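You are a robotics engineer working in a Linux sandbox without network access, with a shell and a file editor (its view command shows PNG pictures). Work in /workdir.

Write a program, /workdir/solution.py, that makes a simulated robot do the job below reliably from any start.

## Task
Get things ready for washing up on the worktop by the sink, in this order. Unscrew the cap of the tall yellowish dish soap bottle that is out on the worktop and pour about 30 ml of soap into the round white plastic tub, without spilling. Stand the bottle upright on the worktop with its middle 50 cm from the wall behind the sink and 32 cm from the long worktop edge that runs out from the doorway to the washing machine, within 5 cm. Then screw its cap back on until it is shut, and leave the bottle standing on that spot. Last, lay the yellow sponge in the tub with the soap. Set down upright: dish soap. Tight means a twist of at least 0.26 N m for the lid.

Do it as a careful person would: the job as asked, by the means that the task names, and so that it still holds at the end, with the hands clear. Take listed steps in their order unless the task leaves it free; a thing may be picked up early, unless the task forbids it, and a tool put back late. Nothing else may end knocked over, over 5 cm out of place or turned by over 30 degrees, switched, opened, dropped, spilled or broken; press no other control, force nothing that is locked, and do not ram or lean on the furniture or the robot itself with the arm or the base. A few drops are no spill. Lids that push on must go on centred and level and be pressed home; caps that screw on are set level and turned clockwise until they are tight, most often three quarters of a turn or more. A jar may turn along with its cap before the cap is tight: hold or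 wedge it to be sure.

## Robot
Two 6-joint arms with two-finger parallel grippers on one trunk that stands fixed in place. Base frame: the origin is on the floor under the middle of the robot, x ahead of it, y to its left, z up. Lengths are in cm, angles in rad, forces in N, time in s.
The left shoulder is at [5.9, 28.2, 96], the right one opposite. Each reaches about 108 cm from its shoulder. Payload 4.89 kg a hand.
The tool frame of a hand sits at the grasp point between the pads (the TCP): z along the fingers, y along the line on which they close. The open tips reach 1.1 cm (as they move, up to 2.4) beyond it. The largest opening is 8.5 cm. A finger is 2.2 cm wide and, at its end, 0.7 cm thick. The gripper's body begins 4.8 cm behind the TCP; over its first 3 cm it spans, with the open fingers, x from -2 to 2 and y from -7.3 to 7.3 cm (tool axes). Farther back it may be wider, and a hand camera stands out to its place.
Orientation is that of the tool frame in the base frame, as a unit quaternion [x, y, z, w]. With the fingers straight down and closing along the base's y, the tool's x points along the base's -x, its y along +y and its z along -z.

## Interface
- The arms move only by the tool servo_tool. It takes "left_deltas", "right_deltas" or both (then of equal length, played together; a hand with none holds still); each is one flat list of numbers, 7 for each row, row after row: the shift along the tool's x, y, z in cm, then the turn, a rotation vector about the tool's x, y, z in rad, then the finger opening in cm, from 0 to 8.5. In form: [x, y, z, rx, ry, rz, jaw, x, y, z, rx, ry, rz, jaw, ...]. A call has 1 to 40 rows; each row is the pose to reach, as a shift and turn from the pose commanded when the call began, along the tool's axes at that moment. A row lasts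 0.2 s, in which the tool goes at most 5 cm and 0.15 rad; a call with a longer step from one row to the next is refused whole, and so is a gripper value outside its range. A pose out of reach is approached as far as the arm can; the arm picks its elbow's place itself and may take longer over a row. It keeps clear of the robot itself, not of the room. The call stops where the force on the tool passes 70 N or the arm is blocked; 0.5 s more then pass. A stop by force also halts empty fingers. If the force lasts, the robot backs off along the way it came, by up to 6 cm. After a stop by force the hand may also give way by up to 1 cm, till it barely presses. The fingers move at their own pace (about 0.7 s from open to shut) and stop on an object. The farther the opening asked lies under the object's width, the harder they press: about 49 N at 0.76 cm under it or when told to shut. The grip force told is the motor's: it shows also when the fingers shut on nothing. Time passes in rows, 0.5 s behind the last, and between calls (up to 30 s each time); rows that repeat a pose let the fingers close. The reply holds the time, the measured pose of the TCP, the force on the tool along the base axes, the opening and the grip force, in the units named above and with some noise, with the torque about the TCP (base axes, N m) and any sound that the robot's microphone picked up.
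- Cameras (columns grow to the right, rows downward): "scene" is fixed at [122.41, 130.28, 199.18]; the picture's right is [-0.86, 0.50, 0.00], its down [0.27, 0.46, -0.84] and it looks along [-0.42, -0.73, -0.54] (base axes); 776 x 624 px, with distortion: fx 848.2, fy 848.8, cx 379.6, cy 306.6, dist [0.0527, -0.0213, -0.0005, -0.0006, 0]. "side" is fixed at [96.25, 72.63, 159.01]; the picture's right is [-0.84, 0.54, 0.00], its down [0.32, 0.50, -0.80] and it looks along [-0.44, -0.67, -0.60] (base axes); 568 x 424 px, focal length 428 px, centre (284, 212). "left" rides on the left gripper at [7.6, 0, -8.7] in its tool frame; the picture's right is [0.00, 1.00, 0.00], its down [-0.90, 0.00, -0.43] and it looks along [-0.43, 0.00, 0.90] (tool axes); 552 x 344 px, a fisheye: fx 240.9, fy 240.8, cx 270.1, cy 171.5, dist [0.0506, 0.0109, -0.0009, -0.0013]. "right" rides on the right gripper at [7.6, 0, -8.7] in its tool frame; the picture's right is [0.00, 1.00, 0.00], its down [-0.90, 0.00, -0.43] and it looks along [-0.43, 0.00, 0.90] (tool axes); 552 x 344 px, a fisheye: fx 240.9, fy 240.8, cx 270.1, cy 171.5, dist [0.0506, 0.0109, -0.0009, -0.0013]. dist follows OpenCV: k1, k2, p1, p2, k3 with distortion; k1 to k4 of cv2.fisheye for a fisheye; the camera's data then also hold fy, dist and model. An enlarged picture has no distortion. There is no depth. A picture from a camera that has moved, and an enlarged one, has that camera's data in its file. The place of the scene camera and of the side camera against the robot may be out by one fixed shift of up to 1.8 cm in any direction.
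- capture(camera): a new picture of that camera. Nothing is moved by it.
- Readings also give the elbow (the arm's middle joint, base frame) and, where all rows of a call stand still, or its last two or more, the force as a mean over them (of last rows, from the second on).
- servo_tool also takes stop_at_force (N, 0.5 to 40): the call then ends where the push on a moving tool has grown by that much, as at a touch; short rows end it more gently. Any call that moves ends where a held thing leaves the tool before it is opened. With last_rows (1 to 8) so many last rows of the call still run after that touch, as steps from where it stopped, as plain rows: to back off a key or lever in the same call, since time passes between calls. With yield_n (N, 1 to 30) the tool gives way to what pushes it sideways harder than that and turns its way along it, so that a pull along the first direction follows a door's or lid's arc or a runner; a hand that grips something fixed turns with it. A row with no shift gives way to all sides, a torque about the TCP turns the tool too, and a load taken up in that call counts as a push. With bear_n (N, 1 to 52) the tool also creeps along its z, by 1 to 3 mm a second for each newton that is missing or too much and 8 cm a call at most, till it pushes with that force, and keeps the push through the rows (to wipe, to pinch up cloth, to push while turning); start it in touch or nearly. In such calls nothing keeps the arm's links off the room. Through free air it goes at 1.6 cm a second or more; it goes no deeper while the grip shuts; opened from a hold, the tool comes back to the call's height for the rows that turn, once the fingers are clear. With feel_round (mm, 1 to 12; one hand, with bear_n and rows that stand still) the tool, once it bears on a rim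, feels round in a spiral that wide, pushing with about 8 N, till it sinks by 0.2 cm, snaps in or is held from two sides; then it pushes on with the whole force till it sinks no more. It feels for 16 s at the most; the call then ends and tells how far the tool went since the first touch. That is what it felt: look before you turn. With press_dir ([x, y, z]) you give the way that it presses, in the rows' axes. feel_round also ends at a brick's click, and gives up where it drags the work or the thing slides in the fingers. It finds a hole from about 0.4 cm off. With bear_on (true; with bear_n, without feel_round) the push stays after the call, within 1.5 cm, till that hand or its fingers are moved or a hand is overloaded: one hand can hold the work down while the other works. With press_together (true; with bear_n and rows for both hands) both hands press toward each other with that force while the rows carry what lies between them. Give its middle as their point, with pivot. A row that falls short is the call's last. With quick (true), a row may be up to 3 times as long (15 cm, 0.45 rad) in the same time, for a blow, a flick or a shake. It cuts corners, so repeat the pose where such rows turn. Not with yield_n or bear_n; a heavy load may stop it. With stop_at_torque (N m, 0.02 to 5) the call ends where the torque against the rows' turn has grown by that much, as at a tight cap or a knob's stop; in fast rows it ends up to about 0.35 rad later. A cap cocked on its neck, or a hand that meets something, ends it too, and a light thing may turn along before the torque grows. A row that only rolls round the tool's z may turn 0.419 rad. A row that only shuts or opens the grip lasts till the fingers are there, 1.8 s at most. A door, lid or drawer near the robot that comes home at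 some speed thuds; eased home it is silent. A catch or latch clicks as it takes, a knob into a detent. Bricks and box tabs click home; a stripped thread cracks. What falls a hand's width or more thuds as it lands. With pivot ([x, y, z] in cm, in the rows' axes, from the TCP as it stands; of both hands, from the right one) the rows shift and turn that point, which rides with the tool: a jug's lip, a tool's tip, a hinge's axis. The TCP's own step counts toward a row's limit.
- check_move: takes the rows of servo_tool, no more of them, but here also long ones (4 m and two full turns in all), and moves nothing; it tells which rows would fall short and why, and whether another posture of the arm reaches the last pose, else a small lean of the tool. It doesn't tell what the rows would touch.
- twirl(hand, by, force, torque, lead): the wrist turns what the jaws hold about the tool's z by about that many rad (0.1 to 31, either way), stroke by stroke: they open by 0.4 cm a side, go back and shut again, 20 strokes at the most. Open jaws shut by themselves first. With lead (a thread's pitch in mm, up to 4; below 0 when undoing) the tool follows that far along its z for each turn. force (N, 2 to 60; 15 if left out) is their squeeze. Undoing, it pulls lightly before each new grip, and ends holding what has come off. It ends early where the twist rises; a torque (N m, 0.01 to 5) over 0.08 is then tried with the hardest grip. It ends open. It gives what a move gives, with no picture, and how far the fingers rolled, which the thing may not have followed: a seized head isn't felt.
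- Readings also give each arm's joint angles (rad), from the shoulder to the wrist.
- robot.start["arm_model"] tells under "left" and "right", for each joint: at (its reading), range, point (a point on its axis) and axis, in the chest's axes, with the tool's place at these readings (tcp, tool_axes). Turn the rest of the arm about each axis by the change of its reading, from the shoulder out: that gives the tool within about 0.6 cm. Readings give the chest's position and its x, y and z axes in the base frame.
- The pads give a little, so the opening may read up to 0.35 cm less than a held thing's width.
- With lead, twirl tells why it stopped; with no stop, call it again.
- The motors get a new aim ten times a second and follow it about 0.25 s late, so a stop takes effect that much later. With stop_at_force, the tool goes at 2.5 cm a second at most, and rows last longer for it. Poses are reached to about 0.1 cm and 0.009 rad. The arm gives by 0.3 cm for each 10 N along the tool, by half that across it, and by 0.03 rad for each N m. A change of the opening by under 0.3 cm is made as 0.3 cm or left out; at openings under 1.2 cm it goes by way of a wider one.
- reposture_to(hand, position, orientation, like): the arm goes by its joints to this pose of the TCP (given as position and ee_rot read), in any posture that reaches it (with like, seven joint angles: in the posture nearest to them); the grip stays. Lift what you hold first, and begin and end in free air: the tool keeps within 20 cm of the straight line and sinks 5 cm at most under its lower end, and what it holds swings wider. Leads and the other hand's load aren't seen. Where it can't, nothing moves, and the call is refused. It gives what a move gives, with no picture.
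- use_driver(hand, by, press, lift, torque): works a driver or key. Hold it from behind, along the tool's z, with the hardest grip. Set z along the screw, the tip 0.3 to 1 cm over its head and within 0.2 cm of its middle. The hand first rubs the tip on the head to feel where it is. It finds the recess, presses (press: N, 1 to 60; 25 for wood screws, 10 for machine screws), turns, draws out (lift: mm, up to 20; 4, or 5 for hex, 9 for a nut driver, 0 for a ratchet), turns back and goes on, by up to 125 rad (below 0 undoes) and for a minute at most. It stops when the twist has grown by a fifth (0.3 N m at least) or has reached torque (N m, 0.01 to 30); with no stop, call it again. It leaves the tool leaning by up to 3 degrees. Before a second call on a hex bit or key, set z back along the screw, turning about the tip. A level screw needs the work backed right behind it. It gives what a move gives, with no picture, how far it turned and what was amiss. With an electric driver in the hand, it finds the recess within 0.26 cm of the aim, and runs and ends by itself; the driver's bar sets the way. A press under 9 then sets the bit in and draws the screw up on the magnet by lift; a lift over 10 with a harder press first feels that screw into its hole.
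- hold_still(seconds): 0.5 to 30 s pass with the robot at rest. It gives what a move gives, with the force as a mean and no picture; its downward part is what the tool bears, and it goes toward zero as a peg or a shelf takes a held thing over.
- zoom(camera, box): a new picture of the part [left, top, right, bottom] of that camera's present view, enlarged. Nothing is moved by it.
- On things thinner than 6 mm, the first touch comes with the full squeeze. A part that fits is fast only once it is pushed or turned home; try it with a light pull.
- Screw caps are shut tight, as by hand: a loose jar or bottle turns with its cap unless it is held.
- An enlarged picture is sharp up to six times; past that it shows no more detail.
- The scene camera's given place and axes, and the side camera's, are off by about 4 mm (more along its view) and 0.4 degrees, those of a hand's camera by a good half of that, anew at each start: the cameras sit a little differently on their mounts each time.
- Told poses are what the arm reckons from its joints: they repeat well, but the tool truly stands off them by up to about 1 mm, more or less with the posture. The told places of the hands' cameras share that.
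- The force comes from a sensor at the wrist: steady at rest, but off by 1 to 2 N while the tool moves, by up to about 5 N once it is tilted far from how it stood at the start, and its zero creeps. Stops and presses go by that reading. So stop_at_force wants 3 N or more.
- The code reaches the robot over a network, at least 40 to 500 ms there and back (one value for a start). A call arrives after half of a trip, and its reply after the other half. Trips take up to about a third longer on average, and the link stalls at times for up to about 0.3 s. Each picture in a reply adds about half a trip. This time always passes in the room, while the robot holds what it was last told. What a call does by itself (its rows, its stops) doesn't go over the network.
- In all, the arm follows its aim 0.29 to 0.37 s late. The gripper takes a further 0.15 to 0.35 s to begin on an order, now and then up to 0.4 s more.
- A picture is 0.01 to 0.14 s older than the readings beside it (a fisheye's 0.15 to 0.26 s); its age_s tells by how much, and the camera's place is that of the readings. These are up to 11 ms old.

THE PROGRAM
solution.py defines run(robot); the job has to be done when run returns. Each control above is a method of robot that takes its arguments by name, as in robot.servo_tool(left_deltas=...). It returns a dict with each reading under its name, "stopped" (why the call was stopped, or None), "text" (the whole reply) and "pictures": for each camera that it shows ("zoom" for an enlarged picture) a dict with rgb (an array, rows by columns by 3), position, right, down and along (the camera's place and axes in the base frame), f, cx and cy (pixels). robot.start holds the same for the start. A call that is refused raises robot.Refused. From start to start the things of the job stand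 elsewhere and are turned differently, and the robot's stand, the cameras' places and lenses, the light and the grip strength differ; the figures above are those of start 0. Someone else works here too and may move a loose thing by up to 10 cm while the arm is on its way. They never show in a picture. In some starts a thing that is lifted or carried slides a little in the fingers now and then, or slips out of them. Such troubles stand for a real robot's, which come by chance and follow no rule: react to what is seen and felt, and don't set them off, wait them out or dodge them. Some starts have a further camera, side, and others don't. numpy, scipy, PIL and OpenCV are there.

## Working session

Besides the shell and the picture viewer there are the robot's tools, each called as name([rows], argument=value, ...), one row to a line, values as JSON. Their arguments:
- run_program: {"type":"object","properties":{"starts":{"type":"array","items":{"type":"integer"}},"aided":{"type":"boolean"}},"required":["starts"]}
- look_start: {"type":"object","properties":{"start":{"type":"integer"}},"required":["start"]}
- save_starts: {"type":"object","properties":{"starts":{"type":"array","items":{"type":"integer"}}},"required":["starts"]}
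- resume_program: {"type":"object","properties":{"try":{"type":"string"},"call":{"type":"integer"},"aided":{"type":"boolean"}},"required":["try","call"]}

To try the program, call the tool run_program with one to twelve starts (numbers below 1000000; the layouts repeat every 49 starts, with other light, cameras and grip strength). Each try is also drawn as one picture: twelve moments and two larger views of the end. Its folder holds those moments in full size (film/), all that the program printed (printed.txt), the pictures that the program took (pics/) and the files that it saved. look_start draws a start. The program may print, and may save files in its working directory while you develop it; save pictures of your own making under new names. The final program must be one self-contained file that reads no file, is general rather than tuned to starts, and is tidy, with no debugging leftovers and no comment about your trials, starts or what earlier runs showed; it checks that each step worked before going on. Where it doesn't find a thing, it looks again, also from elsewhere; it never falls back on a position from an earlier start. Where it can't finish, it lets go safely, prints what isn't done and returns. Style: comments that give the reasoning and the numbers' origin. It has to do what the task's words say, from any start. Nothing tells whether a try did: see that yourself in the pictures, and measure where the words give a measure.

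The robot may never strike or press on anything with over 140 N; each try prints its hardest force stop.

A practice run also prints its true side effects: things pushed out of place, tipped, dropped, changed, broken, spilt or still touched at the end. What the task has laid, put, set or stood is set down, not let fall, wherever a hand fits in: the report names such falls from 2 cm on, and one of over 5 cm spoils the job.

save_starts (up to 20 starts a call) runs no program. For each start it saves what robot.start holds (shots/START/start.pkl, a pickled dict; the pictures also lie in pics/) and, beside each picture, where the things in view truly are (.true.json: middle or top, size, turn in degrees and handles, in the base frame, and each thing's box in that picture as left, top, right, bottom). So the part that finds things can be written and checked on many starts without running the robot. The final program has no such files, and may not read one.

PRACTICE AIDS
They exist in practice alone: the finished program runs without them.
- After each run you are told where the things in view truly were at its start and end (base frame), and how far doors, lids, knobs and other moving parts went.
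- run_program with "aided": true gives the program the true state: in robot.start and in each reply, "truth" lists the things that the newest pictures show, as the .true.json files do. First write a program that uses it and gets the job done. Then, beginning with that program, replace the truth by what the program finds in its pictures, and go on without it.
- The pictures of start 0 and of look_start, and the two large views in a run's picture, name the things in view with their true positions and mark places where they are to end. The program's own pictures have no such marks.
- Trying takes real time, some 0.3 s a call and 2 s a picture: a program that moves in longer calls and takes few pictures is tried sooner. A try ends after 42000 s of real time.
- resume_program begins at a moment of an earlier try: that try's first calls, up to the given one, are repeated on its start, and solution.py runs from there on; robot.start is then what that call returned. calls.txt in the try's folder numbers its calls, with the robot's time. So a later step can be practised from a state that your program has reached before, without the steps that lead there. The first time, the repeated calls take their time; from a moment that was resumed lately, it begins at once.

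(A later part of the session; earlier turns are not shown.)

run_program(starts=[5882,5905,5903,5928,5890,5922,5924,5885,5897,5907,5916,5904])

```text
start 5882: the program ran to its end; ended at 460 s after 178 calls; force stops 0; side effects: none; picture: runs/048_start5882/film.png
truly, at the start (base frame, cm): dish soap middle [60.3, 23.2, 101.0], turned 170.0 degrees; food tub middle [84.7, -12.2, 93.5], turned -88.0 degrees; sink side worktop top [79.0, -4.0, 90.0], turned 180.0 degrees; sponge middle [70.0, -33.5, 93.0]; lid middle [60.3, 23.2, 111.5], turned 170.0 degrees; cleaning cloth middle [68.5, -31.9, 90.7], its own corners [[78.4, -20.7, 90.4], [76.1, -26.3, 90.8], [66.7, -42.4, 90.2], [76.9, -41.4, 90.3]], 60% lying open
truly, at the end (base frame, cm): dish soap middle [84.9, 4.9, 101.0], turned -152.0 degrees; food tub middle [84.3, -12.1, 93.5], turned -88.0 degrees; sink side worktop top [79.0, -4.0, 90.0], turned 180.0 degrees; sponge middle [84.3, -12.0, 93.3]; cleaning cloth middle [68.5, -32.0, 90.7], its own corners [[78.4, -20.6, 90.4], [76.1, -26.3, 90.8], [66.7, -42.4, 90.2], [76.9, -41.4, 90.3]], 60% lying open
truly, parts that move: coffee mill crank turns from 0 (shut) to 360 (open) degrees: -0 at the start, -0 to -0 on the way, -0 at the end; coffee mill drawer slides from 0 (shut) to 75 (open) mm: -0 at the start, -0 to -0 on the way, -0 at the end; spray trigger turns from 0 (shut) to 20 (open) degrees: -0 at the start, -0 to -0 on the way, -0 at the end; citrus press lever turns from 0 (shut) to 76 (open) degrees: -0 at the start, -0 to -0 on the way, -0 at the end
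Done, with 31 ml poured.

start 5905: the program ran to its end; ended at 432 s after 174 calls; force stops 0; side effects: none; picture: runs/048_start5905/film.png
truly, at the start (base frame, cm): dish soap middle [70.2, 40.8, 101.0], turned -100.0 degrees; food tub middle [87.7, -3.7, 93.5], turned 110.0 degrees; sink side worktop top [79.0, 1.0, 90.0], turned 180.0 degrees; sponge middle [70.0, -28.5, 93.0]; lid middle [70.2, 40.8, 111.5], turned -100.0 degrees; cleaning cloth middle [68.5, -26.9, 90.7], its own corners [[78.4, -15.7, 90.4], [76.1, -21.3, 90.8], [66.7, -37.4, 90.2], [76.9, -36.4, 90.3]], 60% lying open
truly, at the end (base frame, cm): dish soap middle [85.2, 9.9, 101.0], turned -157.0 degrees; food tub middle [86.9, -3.6, 93.5], turned 111.0 degrees; sink side worktop top [79.0, 1.0, 90.0], turned 180.0 degrees; sponge middle [86.9, -3.6, 92.8]; cleaning cloth middle [68.1, -27.0, 90.7], its own corners [[78.3, -15.7, 90.4], [75.7, -21.4, 90.8], [66.1, -37.4, 90.2], [76.4, -36.4, 90.3]], 61% lying open
truly, parts that move: coffee mill crank turns from 0 (shut) to 360 (open) degrees: -0 at the start, -0 to -0 on the way, -0 at the end; coffee mill drawer slides from 0 (shut) to 75 (open) mm: -0 at the start, -0 to -0 on the way, -0 at the end; citrus press lever turns from 0 (shut) to 76 (open) degrees: -0 at the start, -0 to -0 on the way, -0 at the end; bread grater crank turns from 0 (shut) to 360 (open) degrees: -0 at the start, -0 to -0 on the way, -0 at the end; spray trigger turns from 0 (shut) to 20 (open) degrees: -0 at the start, -0 to -0 on the way, -0 at the end
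Done, with 31 ml poured.

start 5903: the program ran to its end; ended at 412 s after 178 calls; force stops 0; side effects: none; picture: runs/048_start5903/film.png
truly, at the start (base frame, cm): dish soap middle [63.0, 29.4, 101.0], turned -22.0 degrees; food tub middle [85.2, -22.9, 93.5], turned 1.0 degrees; sink side worktop top [64.0, -9.0, 90.0], turned -180.0 degrees; sponge middle [55.0, -38.5, 93.0]; lid middle [63.0, 29.4, 111.5], turned -22.0 degrees; cleaning cloth middle [53.5, -36.9, 90.7], its own corners [[63.4, -25.6, 90.4], [61.1, -31.3, 90.8], [51.8, -47.3, 90.2], [61.9, -46.3, 90.3]], 60% lying open
truly, at the end (base frame, cm): dish soap middle [70.2, 0.1, 101.0], turned 14.0 degrees; food tub middle [85.1, -22.5, 93.5], turned 1.0 degrees; sink side worktop top [64.0, -9.0, 90.0], turned -180.0 degrees; sponge middle [85.1, -22.5, 93.5]; lid middle [70.2, 0.1, 111.6], turned 31.0 degrees
truly, parts that move: coffee mill crank turns from 0 (shut) to 360 (open) degrees: -0 at the start, -0 to -0 on the way, -0 at the end; citrus press lever turns from 0 (shut) to 76 (open) degrees: -0 at the start, -0 to -0 on the way, -0 at the end; coffee mill drawer slides from 0 (shut) to 75 (open) mm: -0 at the start, -0 to -0 on the way, -0 at the end; bread grater crank turns from 0 (shut) to 360 (open) degrees: -0 at the start, -0 to -0 on the way, -0 at the end; spray trigger turns from 0 (shut) to 20 (open) degrees: -0 at the start, -0 to -0 on the way, -0 at the end
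Done, with 31 ml poured.

start 5928: the program ran to its end; ended at 420 s after 176 calls; force stops 0; side effects: none; picture: runs/048_start5928/film.png
truly, at the start (base frame, cm): dish soap middle [58.0, 20.0, 101.0], turned -163.0 degrees; food tub middle [90.6, -9.1, 93.5], turned 72.0 degrees; sink side worktop top [79.0, -4.0, 90.0], turned 180.0 degrees; sponge middle [70.0, -33.5, 93.0]; lid middle [58.0, 20.0, 111.5], turned -163.0 degrees
truly, at the end (base frame, cm): dish soap middle [85.3, 4.7, 101.0], turned -162.0 degrees; food tub middle [90.6, -9.2, 93.5], turned 71.0 degrees; sink side worktop top [79.0, -4.0, 90.0], turned 180.0 degrees; sponge middle [90.5, -9.2, 93.5]; cleaning cloth middle [68.9, -32.1, 90.7], its own corners [[78.7, -20.5, 90.4], [76.5, -26.3, 90.8], [66.8, -42.4, 90.2], [77.4, -41.3, 90.3]], 60% lying open
truly, parts that move: coffee mill drawer slides from 0 (shut) to 75 (open) mm: -0 at the start, -0 to -0 on the way, -0 at the end; coffee mill crank turns from 0 (shut) to 360 (open) degrees: -0 at the start, -0 to -0 on the way, -0 at the end; spray trigger turns from 0 (shut) to 20 (open) degrees: -0 at the start, -0 to -0 on the way, -0 at the end; citrus press lever turns from 0 (shut) to 76 (open) degrees: -0 at the start, -0 to -0 on the way, -0 at the end
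Done, with 31 ml poured.

start 5890: the program ran to its end; ended at 446 s after 174 calls; force stops 0; side effects: none; picture: runs/048_start5890/film.png
truly, at the start (base frame, cm): dish soap middle [78.5, 31.0, 101.0], turned -178.0 degrees; food tub middle [85.1, -10.0, 93.5], turned 23.0 degrees; sink side worktop top [74.0, 1.0, 90.0], turned 180.0 degrees; sponge middle [65.0, -28.5, 93.0]
truly, at the end (base frame, cm): dish soap middle [80.1, 10.5, 101.0], turned -160.0 degrees; food tub middle [84.5, -10.1, 93.5], turned 23.0 degrees; sink side worktop top [74.0, 1.0, 90.0], turned 180.0 degrees; sponge middle [84.5, -10.1, 93.0]; cleaning cloth middle [63.8, -27.0, 90.7], its own corners [[73.6, -15.6, 90.4], [71.4, -21.3, 90.8], [61.8, -37.4, 90.2], [72.2, -36.4, 90.3]], 60% lying open
truly, parts that move: coffee mill crank turns from 0 (shut) to 360 (open) degrees: -0 at the start, -0 to -0 on the way, -0 at the end; citrus press lever turns from 0 (shut) to 76 (open) degrees: -0 at the start, -0 to -0 on the way, -0 at the end; coffee mill drawer slides from 0 (shut) to 75 (open) mm: -0 at the start, -0 to -0 on the way, -0 at the end; bread grater crank turns from 0 (shut) to 360 (open) degrees: -0 at the start, -0 to -0 on the way, -0 at the end; spray trigger turns from 0 (shut) to 20 (open) degrees: -0 at the start, -0 to -0 on the way, -0 at the end
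Done, with 31 ml poured.

start 5922: the program ran to its end; ended at 430 s after 174 calls; force stops 0; side effects: none; picture: runs/048_start5922/film.png
truly, at the start (base frame, cm): dish soap middle [67.2, 29.9, 101.0], turned -80.0 degrees; food tub middle [85.4, -10.7, 93.5], turned 15.0 degrees; sink side worktop top [69.0, 1.0, 90.0], turned 180.0 degrees; sponge middle [60.0, -28.5, 93.0]; lid middle [67.2, 29.9, 111.5], turned -80.0 degrees
truly, at the end (base frame, cm): dish soap middle [74.7, 10.3, 101.0], turned -154.0 degrees; food tub middle [84.9, -10.8, 93.5], turned 14.0 degrees; sink side worktop top [69.0, 1.0, 90.0], turned 180.0 degrees; sponge middle [84.9, -10.8, 93.4]; cleaning cloth middle [58.5, -27.0, 90.7], its own corners [[68.4, -15.6, 90.4], [66.1, -21.3, 90.8], [56.7, -37.4, 90.2], [66.9, -36.4, 90.3]], 60% lying open; full kitchen roll middle [74.2, -30.5, 100.7], turned 180.0 degrees; lid middle [74.7, 10.3, 111.6], turned -129.0 degrees
truly, parts that move: coffee mill crank turns from 0 (shut) to 360 (open) degrees: -0 at the start, -0 to -0 on the way, -0 at the end; citrus press lever turns from 0 (shut) to 76 (open) degrees: -0 at the start, -0 to -0 on the way, -0 at the end; coffee mill drawer slides from 0 (shut) to 75 (open) mm: -0 at the start, -0 to -0 on the way, -0 at the end; bread grater crank turns from 0 (shut) to 360 (open) degrees: -0 at the start, -0 to -0 on the way, -0 at the end; spray trigger turns from 0 (shut) to 20 (open) degrees: -0 at the start, -0 to -0 on the way, -0 at the end
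Done, with 31 ml poured.

start 5924: the program ran to its end; ended at 520 s after 184 calls; force stops 0; side effects: none; picture: runs/048_start5924/film.png
truly, at the start (base frame, cm): dish soap middle [73.5, 37.1, 101.0], turned 91.0 degrees; food tub middle [84.3, -8.0, 93.5], turned 81.0 degrees; sink side worktop top [74.0, 1.0, 90.0], turned 180.0 degrees; sponge middle [65.0, -28.5, 93.0]
truly, at the end (base frame, cm): dish soap middle [80.0, 9.8, 101.0], turned 20.0 degrees; food tub middle [84.1, -8.0, 93.5], turned 81.0 degrees; sink side worktop top [74.0, 1.0, 90.0], turned 180.0 degrees; sponge middle [84.0, -8.0, 93.4]; cleaning cloth middle [63.5, -26.9, 90.7], its own corners [[73.4, -15.6, 90.4], [71.0, -21.2, 90.8], [61.7, -37.4, 90.2], [71.9, -36.3, 90.3]], 60% lying open
truly, parts that move: coffee mill crank turns from 0 (shut) to 360 (open) degrees: -0 at the start, -0 to -0 on the way, -0 at the end; citrus press lever turns from 0 (shut) to 76 (open) degrees: -0 at the start, -0 to -0 on the way, -0 at the end; coffee mill drawer slides from 0 (shut) to 75 (open) mm: -0 at the start, -0 to -0 on the way, -0 at the end; bread grater crank turns from 0 (shut) to 360 (open) degrees: -0 at the start, -0 to -0 on the way, -0 at the end; spray trigger turns from 0 (shut) to 20 (open) degrees: -0 at the start, -0 to -0 on the way, -0 at the end
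Done, with 31 ml poured.

start 5885: the program ran to its end; ended at 455 s after 174 calls; force stops 0; side effects: none; picture: runs/048_start5885/film.png
truly, at the start (base frame, cm): dish soap middle [68.3, 32.7, 101.0], turned 10.0 degrees; food tub middle [67.3, -9.5, 93.5], turned 15.0 degrees; sink side worktop top [69.0, -4.0, 90.0], turned 180.0 degrees; sponge middle [60.0, -33.5, 93.0]; lid middle [68.3, 32.7, 111.5], turned 10.0 degrees
truly, at the end (base frame, cm): dish soap middle [74.9, 4.9, 101.0], turned 22.0 degrees; food tub middle [67.2, -9.1, 93.5], turned 17.0 degrees; sink side worktop top [69.0, -4.0, 90.0], turned 180.0 degrees; sponge middle [67.3, -9.1, 92.7]; cleaning cloth middle [58.6, -31.9, 90.7], its own corners [[68.4, -20.5, 90.4], [66.1, -26.2, 90.8], [56.7, -42.4, 90.2], [67.0, -41.3, 90.3]], 60% lying open; lid middle [74.9, 4.9, 111.6], turned 37.0 degrees
truly, parts that move: coffee mill crank turns from 0 (shut) to 360 (open) degrees: -0 at the start, -0 to -0 on the way, -0 at the end; citrus press lever turns from 0 (shut) to 76 (open) degrees: -0 at the start, -0 to -0 on the way, -0 at the end; coffee mill drawer slides from 0 (shut) to 75 (open) mm: -0 at the start, -0 to -0 on the way, -0 at the end; bread grater crank turns from 0 (shut) to 360 (open) degrees: -0 at the start, -0 to -0 on the way, -0 at the end; spray trigger turns from 0 (shut) to 20 (open) degrees: -0 at the start, -0 to -0 on the way, -0 at the end
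Done, with 31 ml poured.

start 5897: the program ran to its end; ended at 462 s after 177 calls; force stops 0; side effects: none; picture: runs/048_start5897/film.png
truly, at the start (base frame, cm): dish soap middle [70.9, 32.1, 101.0], turned 143.0 degrees; food tub middle [49.5, -4.9, 93.5], turned -107.0 degrees; sink side worktop top [69.0, 1.0, 90.0], turned 180.0 degrees; sponge middle [60.0, -28.5, 93.0]; lid middle [70.9, 32.1, 111.5], turned 143.0 degrees
truly, at the end (base frame, cm): dish soap middle [74.9, 9.9, 101.0], turned -155.0 degrees; food tub middle [49.5, -4.8, 93.5], turned -109.0 degrees; sink side worktop top [69.0, 1.0, 90.0], turned 180.0 degrees; sponge middle [49.5, -4.8, 92.7]; cleaning cloth middle [58.5, -26.9, 90.7], its own corners [[68.4, -15.6, 90.4], [66.0, -21.2, 90.8], [56.7, -37.4, 90.2], [66.9, -36.3, 90.3]], 60% lying open; full kitchen roll middle [74.2, -30.5, 100.7], turned 180.0 degrees; lid middle [74.9, 9.9, 111.6], turned -132.0 degrees
truly, parts that move: coffee mill crank turns from 0 (shut) to 360 (open) degrees: -0 at the start, -0 to -0 on the way, -0 at the end; citrus press lever turns from 0 (shut) to 76 (open) degrees: -0 at the start, -0 to -0 on the way, -0 at the end; coffee mill drawer slides from 0 (shut) to 75 (open) mm: -0 at the start, -0 to -0 on the way, -0 at the end; bread grater crank turns from 0 (shut) to 360 (open) degrees: -0 at the start, -0 to -0 on the way, -0 at the end; spray trigger turns from 0 (shut) to 20 (open) degrees: -0 at the start, -0 to -0 on the way, -0 at the end
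Done, with 28 ml poured.

start 5907: the program ran to its end; ended at 485 s after 172 calls; force stops 0; side effects: none; picture: runs/048_start5907/film.png
truly, at the start (base frame, cm): dish soap middle [66.5, 59.3, 101.0], turned -138.0 degrees; food tub middle [54.6, 17.5, 93.5], turned -30.0 degrees; sink side worktop top [74.0, 6.0, 90.0], turned 180.0 degrees; sponge middle [65.0, -23.5, 93.0]; lid middle [66.5, 59.3, 111.5], turned -138.0 degrees
truly, at the end (base frame, cm): dish soap middle [80.0, 15.4, 101.0], turned -169.0 degrees; food tub middle [54.6, 17.9, 93.5], turned -29.0 degrees; sink side worktop top [74.0, 6.0, 90.0], turned 180.0 degrees; sponge middle [54.7, 17.9, 92.7]; cleaning cloth middle [63.4, -21.9, 90.7], its own corners [[73.4, -10.6, 90.4], [71.0, -16.2, 90.8], [61.7, -32.4, 90.2], [71.8, -31.3, 90.3]], 60% lying open
truly, parts that move: coffee mill crank turns from 0 (shut) to 360 (open) degrees: -0 at the start, -0 to -0 on the way, -0 at the end; coffee mill drawer slides from 0 (shut) to 75 (open) mm: -0 at the start, -0 to -0 on the way, -0 at the end; citrus press lever turns from 0 (shut) to 76 (open) degrees: -0 at the start, -0 to -0 on the way, -0 at the end; bread grater crank turns from 0 (shut) to 360 (open) degrees: -0 at the start, -0 to -0 on the way, -0 at the end; spray trigger turns from 0 (shut) to 20 (open) degrees: -0 at the start, -0 to -0 on the way, -0 at the end
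Done, with 31 ml poured.

start 5916: the program ran to its end; ended at 447 s after 160 calls; force stops 0; side effects: none; picture: runs/048_start5916/film.png
truly, at the start (base frame, cm): dish soap middle [62.9, 30.9, 101.0], turned -143.0 degrees; food tub middle [60.9, 12.4, 93.5], turned -116.0 degrees; sink side worktop top [69.0, 1.0, 90.0], turned 180.0 degrees; sponge middle [60.0, -28.5, 93.0]; lid middle [62.9, 30.9, 111.5], turned -143.0 degrees; cleaning cloth middle [58.5, -26.9, 90.7], its own corners [[68.4, -15.7, 90.4], [66.1, -21.3, 90.8], [56.7, -37.4, 90.2], [66.9, -36.3, 90.3]], 60% lying open
truly, at the end (base frame, cm): dish soap middle [75.6, 9.8, 101.0], turned -157.0 degrees; food tub middle [60.9, 12.7, 93.5], turned -113.0 degrees; sink side worktop top [69.0, 1.0, 90.0], turned 180.0 degrees; sponge middle [61.0, 12.7, 92.6]; cleaning cloth middle [58.5, -26.9, 90.7], its own corners [[68.4, -15.6, 90.4], [66.0, -21.3, 90.8], [56.6, -37.4, 90.2], [66.8, -36.3, 90.3]], 60% lying open; full kitchen roll middle [74.2, -30.5, 100.7], turned 180.0 degrees; lid middle [75.6, 9.8, 111.6], turned -135.0 degrees
truly, parts that move: coffee mill crank turns from 0 (shut) to 360 (open) degrees: -0 at the start, -0 to -0 on the way, -0 at the end; citrus press lever turns from 0 (shut) to 76 (open) degrees: -0 at the start, -0 to -0 on the way, -0 at the end; coffee mill drawer slides from 0 (shut) to 75 (open) mm: -0 at the start, -0 to -0 on the way, -0 at the end; bread grater crank turns from 0 (shut) to 360 (open) degrees: -0 at the start, -0 to -0 on the way, -0 at the end; spray trigger turns from 0 (shut) to 20 (open) degrees: -0 at the start, -0 to -0 on the way, -0 at the end
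Done, with 29 ml poured.

start 5904: the program ran to its end; ended at 425 s after 178 calls; force stops 0; side effects: none; picture: runs/048_start5904/film.png
truly, at the start (base frame, cm): dish soap middle [62.6, 36.9, 101.0], turned -88.0 degrees; food tub middle [49.7, -6.6, 93.5], turned 108.0 degrees; sink side worktop top [69.0, -14.0, 90.0], turned 180.0 degrees; sponge middle [59.9, -43.5, 93.0]; lid middle [62.6, 36.9, 111.5], turned -88.0 degrees
truly, at the end (base frame, cm): dish soap middle [75.1, -4.6, 101.0], turned -161.0 degrees; food tub middle [49.6, -6.4, 93.5], turned 107.0 degrees; sink side worktop top [69.0, -14.0, 90.0], turned 180.0 degrees; sponge middle [49.7, -6.4, 92.7]; lid middle [75.1, -4.6, 111.6], turned -136.0 degrees; cleaning cloth middle [58.5, -41.9, 90.7], its own corners [[68.4, -30.6, 90.4], [66.0, -36.3, 90.8], [56.7, -52.4, 90.2], [66.9, -51.3, 90.3]], 60% lying open
truly, parts that move: coffee mill crank turns from 0 (shut) to 360 (open) degrees: -0 at the start, -0 to -0 on the way, -0 at the end; coffee mill drawer slides from 0 (shut) to 75 (open) mm: -0 at the start, -0 to -0 on the way, -0 at the end; citrus press lever turns from 0 (shut) to 76 (open) degrees: -0 at the start, -0 to -0 on the way, -0 at the end; bread grater crank turns from 0 (shut) to 360 (open) degrees: -0 at the start, -0 to -0 on the way, -0 at the end; spray trigger turns from 0 (shut) to 20 (open) degrees: -0 at the start, -0 to -0 on the way, -0 at the end
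Done, with 30 ml poured.
```

```bash
cd /workdir; md5sum solution.py runs/048_start*/solution.py | cut -c1-32 | uniq -c; python3 - <<'E'
import numpy as np
# worktop middle, bottle at the end, tub start, tub end, sponge end
D={5882:((79,-4),(84.9,4.9),(84.7,-12.2),(84.3,-12.1),93.3),5905:((79,1),(85.2,9.9),(87.7,-3.7),(86.9,-3.6),92.8),5903:((64,-9),(70.2,.1),(85.2,-22.9),(85.1,-22.5),93.5),
5928:((79,-4),(85.3,4.7),(90.6,-9.1),(90.6,-9.2),93.5),5890:((74,1),(80.1,10.5),(85.1,-10),(84.5,-10.1),93.0),5922:((69,1),(74.7,10.3),(85.4,-10.7),(84.9,-10.8),93.4),
5924:((74,1),(80,9.8),(84.3,-8),(84.1,-8),93.4),5885:((69,-4),(74.9,4.9),(67.3,-9.5),(67.2,-9.1),92.7),5897:((69,1),(74.9,9.9),(49.5,-4.9),(49.5,-4.8),92.7),
5907:((74,6),(80,15.4),(54.6,17.5),(54.6,17.9),92.7),5916:((69,1),(75.6,9.8),(60.9,12.4),(60.9,12.7),92.6),5904:((69,-14),(75.1,-4.6),(49.7,-6.6),(49.6,-6.4),92.7)}
for s,(w,b,t0,t1,z) in D.items(): print(s,'off goal %.1f'%np.linalg.norm(np.array(b)-(np.array(w)-[26,41]+[32,50])),'tub moved %.1f'%np.linalg.norm(np.subtract(t0,t1)),'sponge z',z)
E
for s in 5924 5890; do echo == $s; awk '{printf "%s", substr($4,1,1)}' runs/048_start$s/calls.txt; echo; done; ls runs/048_start5924/film; python3 - <<'E'
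import glob
from PIL import Image
T=[]
for r in sorted(glob.glob('/workdir/runs/048_start*')):
    im=Image.open(r+'/film.png').convert('RGB');T.append(im)
print(T[0].size)
E
```

```text
     13 f69b134a5032bfe5d9f920173e28727d
5882 off goal 0.1 tub moved 0.4 sponge z 93.3
5905 off goal 0.2 tub moved 0.8 sponge z 92.8
5903 off goal 0.2 tub moved 0.4 sponge z 93.5
5928 off goal 0.4 tub moved 0.1 sponge z 93.5
5890 off goal 0.5 tub moved 0.6 sponge z 93.0
5922 off goal 0.4 tub moved 0.5 sponge z 93.4
5924 off goal 0.2 tub moved 0.2 sponge z 93.4
5885 off goal 0.1 tub moved 0.4 sponge z 92.7
5897 off goal 0.1 tub moved 0.1 sponge z 92.7
5907 off goal 0.4 tub moved 0.4 sponge z 92.7
5916 off goal 0.6 tub moved 0.3 sponge z 92.6
5904 off goal 0.4 tub moved 0.2 sponge z 92.7
== 5924
ssrssczzzszzszszsssssssszzsszszsszszsssssssssssssssssssssssssszsssshzzshzzsscsshzzssscsshzzshzzszsssssszsszsssssszszsssssssssssssssssssssczzsczzszssssszcsssssssszcsczszcssssssszcssczzs
== 5890
ssrssczzzszzszszsssssssszzsszszsszszsssssssssssssssssssssssssszsssshzzshzzsscsshzzssscsshzzszsssssszsszsssssszszsssssssssssssssssssssczzsczzszssssszcsssssssszcssssssszcssczzs
00_0s.png
01_31s.png
02_56s.png
03_76s.png
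04_102s.png
05_130s.png
06_174s.png
07_223s.png
08_283s.png
09_339s.png
10_423s.png
11_520s.png
(1280, 1000)
```

View /workdir/runs/048_start5924/film.png

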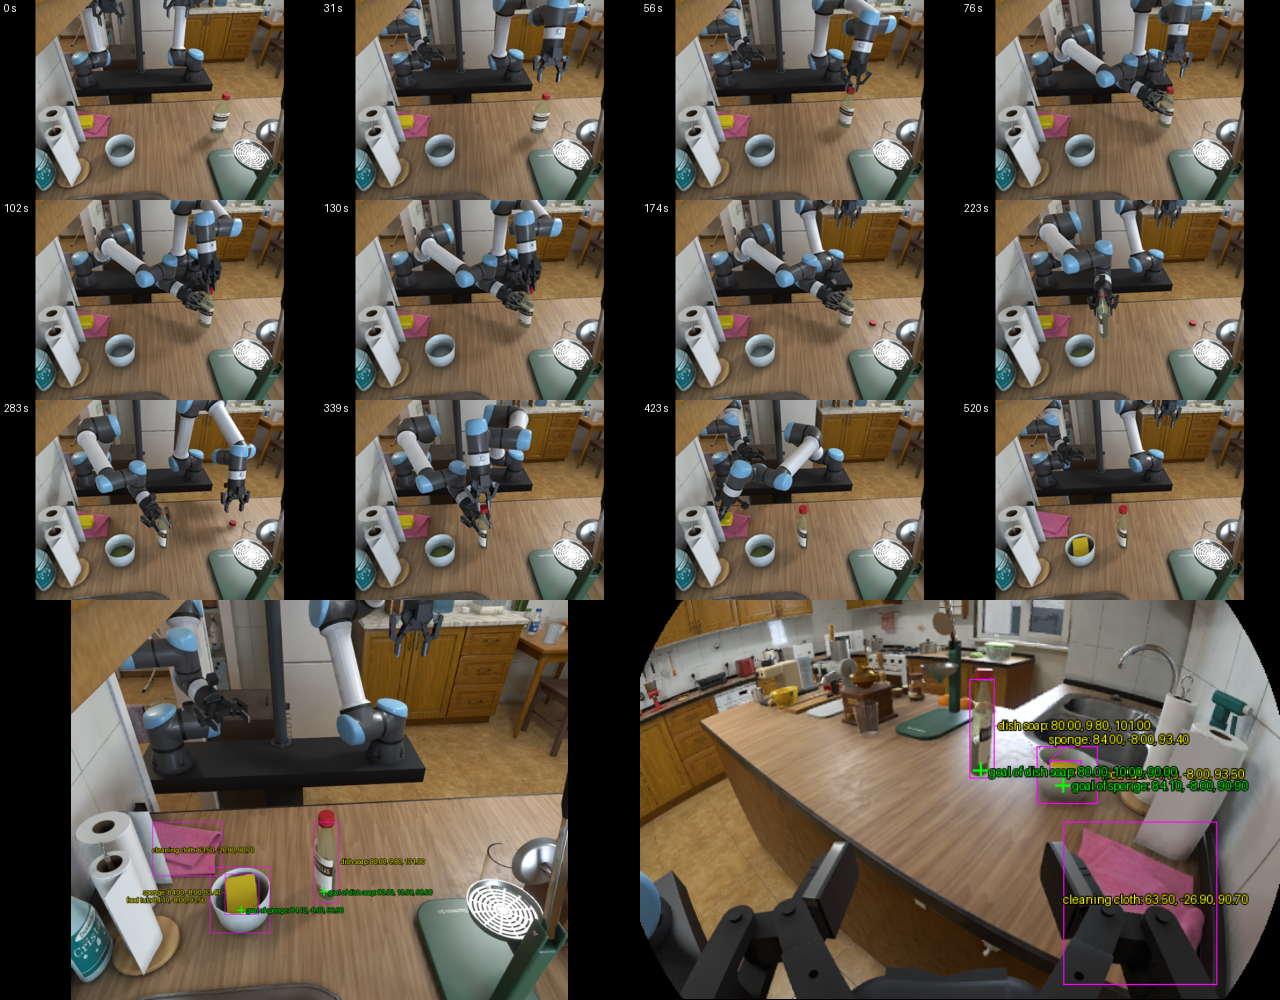

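```bash
cd /workdir; python3 - <<'E'
import glob
from PIL import Image, ImageDraw
R=sorted(glob.glob('/workdir/runs/048_start*'));W,H=480,386
M=Image.new('RGB',(4*W,3*H))
for k,r in enumerate(R):
    im=Image.open(sorted(glob.glob(r+'/film/*.png'))[-1]).convert('RGB').resize((W,H),Image.LANCZOS)
    ImageDraw.Draw(im).text((6,4),r[-4:],fill=(255,255,0));M.paste(im,(k%4*W,k//4*H))
M.save('/tmp/ends.png')
E
for r in runs/048_start*; do echo -n "${r: -4} "; awk '{printf "%s", substr($4,1,1)}' $r/calls.txt; echo; done
```

```text
5882 ssrssczzzszzszszsssssssszzsszszsszszsssssssssssssssssssssssssszsssshzzshzzsscsshzzzssscsshzzshzzszsssssszsszssssszszsssssssssssssssssssssczzsczzszssssszcsssssssszcssssssszcssczzs
5885 ssrssczzzszzszszsssssssszzsszszsszszsssssssssssssssssssssssssszsssshzzshzzsscsshzzssscsshzzszsssssszsszsssssszszsssssssssssssssssssssczzsczzszssssszcsssssssszcssssssszcssczzs
5890 ssrssczzzszzszszsssssssszzsszszsszszsssssssssssssssssssssssssszsssshzzshzzsscsshzzssscsshzzszsssssszsszsssssszszsssssssssssssssssssssczzsczzszssssszcsssssssszcssssssszcssczzs
5897 ssrssczzzszzszszsssssssszzsszszsszszsssssssssssssssssssssssssszsssshzzshzzsscsshzzssscsshzzszsssssszsszsssssszszszsssssssssssssssssssssczzsczzsszssssszcsssssssszcssssssszcssczzs
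5903 ssrssczzzszzszszsssssssszzsszszsszszsssssssssssssssssssssssssszsssshzzshzzsscsshzzssscsshzzszsssssszsszsssssszszsssssssssssssssssssssczzsczzssrszssssszcsssssssszcssssssszcsssczzs
5904 ssrssczzzszzszszsssssssszzsszszsszszsssssssssssssssssssssssssszsssshzzshzzsscsshzzssscsshzzshzzszsssssszsszsssssszszsssssssssssssssssssssczzsczzszssssszcsssssssszcssssssszcssczzs
5905 ssrssczzzszzszszsssssssszzsszszsszszsssssssssssssssssssssssssszsssshzzshzzsscsshzzssscsshzzszsssssszsszsssssszszsssssssssssssssssssssczzsczzszssssszcsssssssszcssssssszcssczzs
5907 ssrssczzzszzszszsssssssszzsszszsszszsssssssssssssssssssssssssszsssshzzshzzsscsshzzssscsshzzszsssssszsszsssssszsssssssssssssssssssssczzsczzszssssszcsssssssszcssssssszcssczzs
5916 ssrssczzzszzsszszsszszsssssssssssssssssssssssssszsssshzzshzzsscsshzzssscsshzzszsssssszsszsssssszszsssssssssssssssssssssczzsczzszssssszcsssssssszcssssssszcssczzs
5922 ssrssczzzszzszszsssssssszzsszszsszszsssssssssssssssssssssssssszsssshzzshzzsscsshzzssscsshzzszsssssszsszsssssszszsssssssssssssssssssssczzsczzszssssszcsssssssszcssssssszcssczzs
5924 ssrssczzzszzszszsssssssszzsszszsszszsssssssssssssssssssssssssszsssshzzshzzsscsshzzssscsshzzshzzszsssssszsszsssssszszsssssssssssssssssssssczzsczzszssssszcsssssssszcsczszcssssssszcssczzs
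5928 ssrssczzzszzsszszsszszsssssssssssssssssssssssssszsssshzzshzzsscsssscsshzzshzzssscsshzzszsssssszsszssssszszssszssszsssssssssssssssssssssczzsczzszssssszcsssssssszcssssssszcssczzs
```

View /tmp/ends.png

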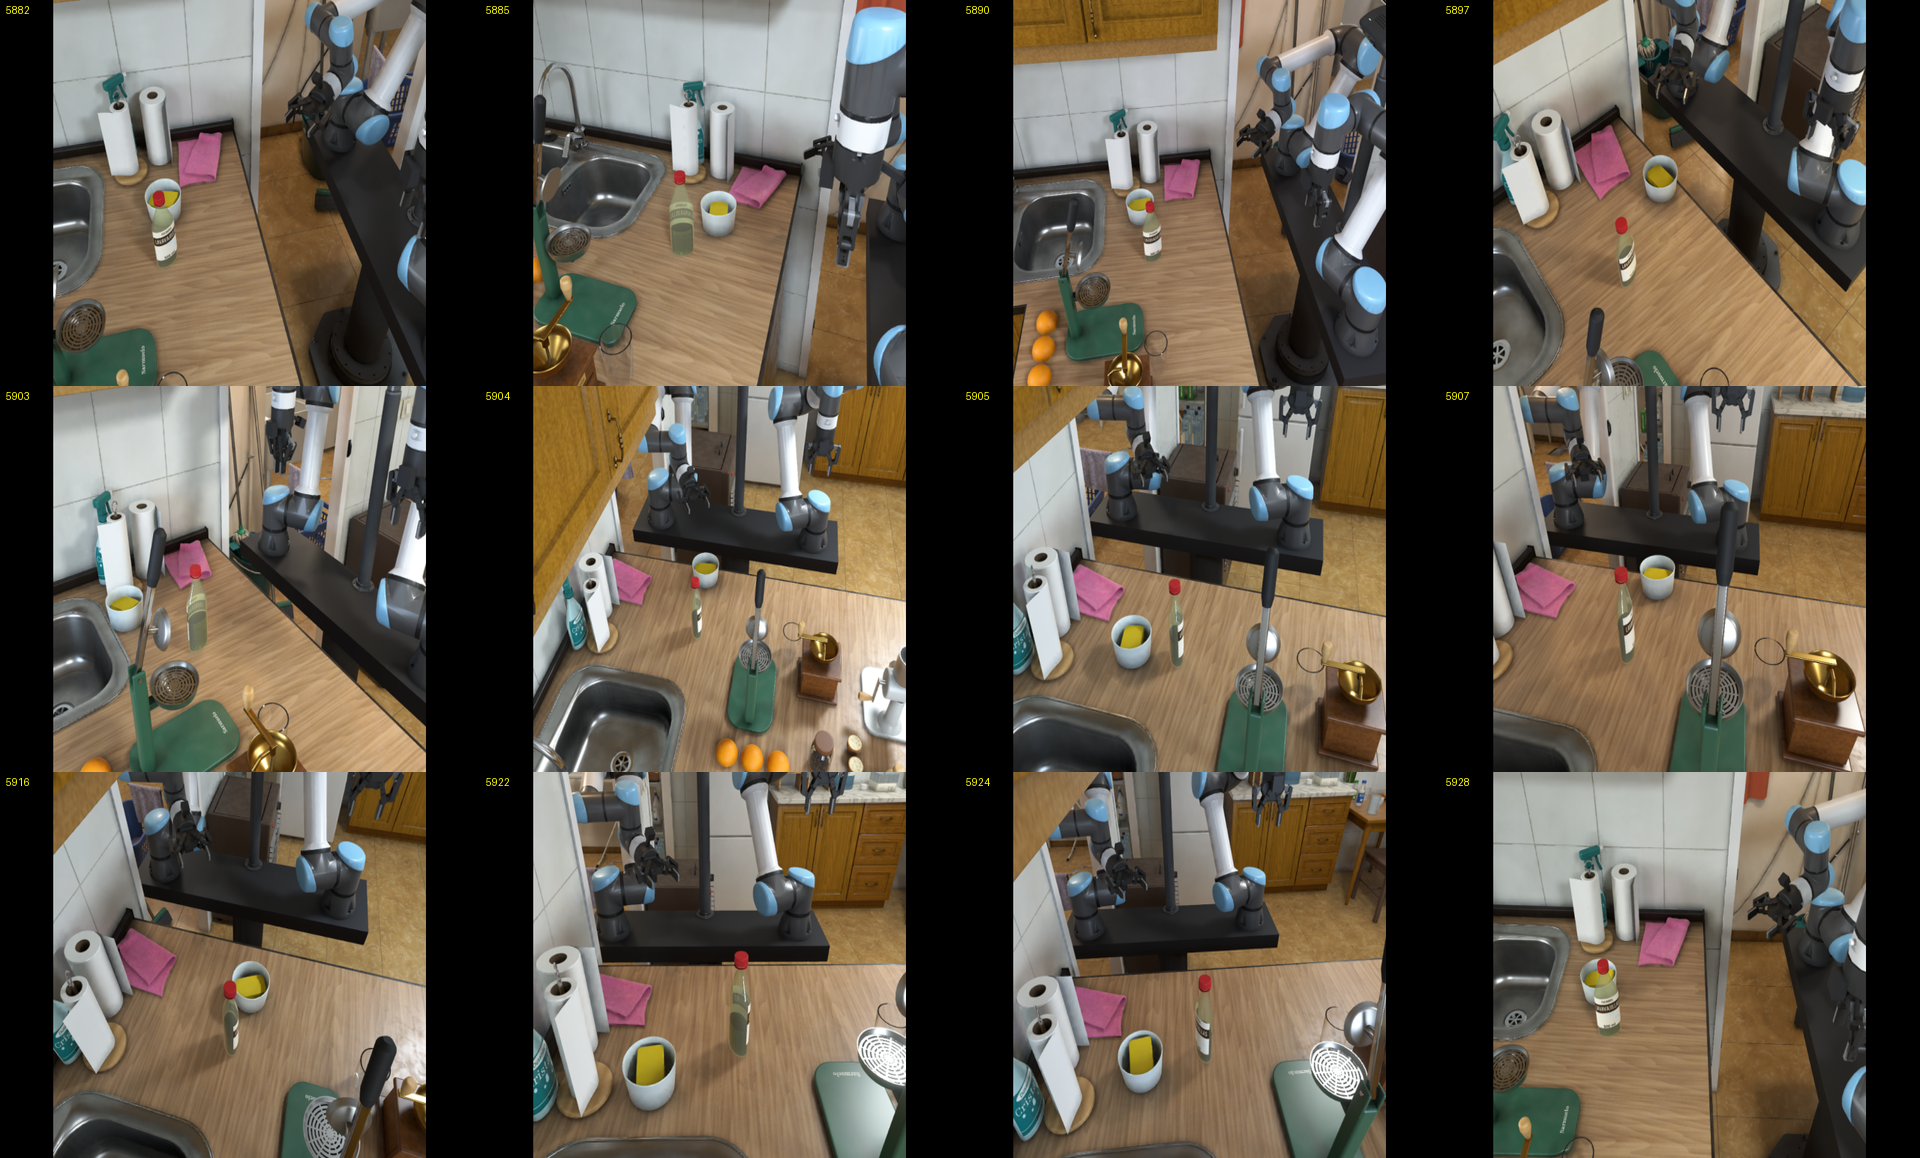

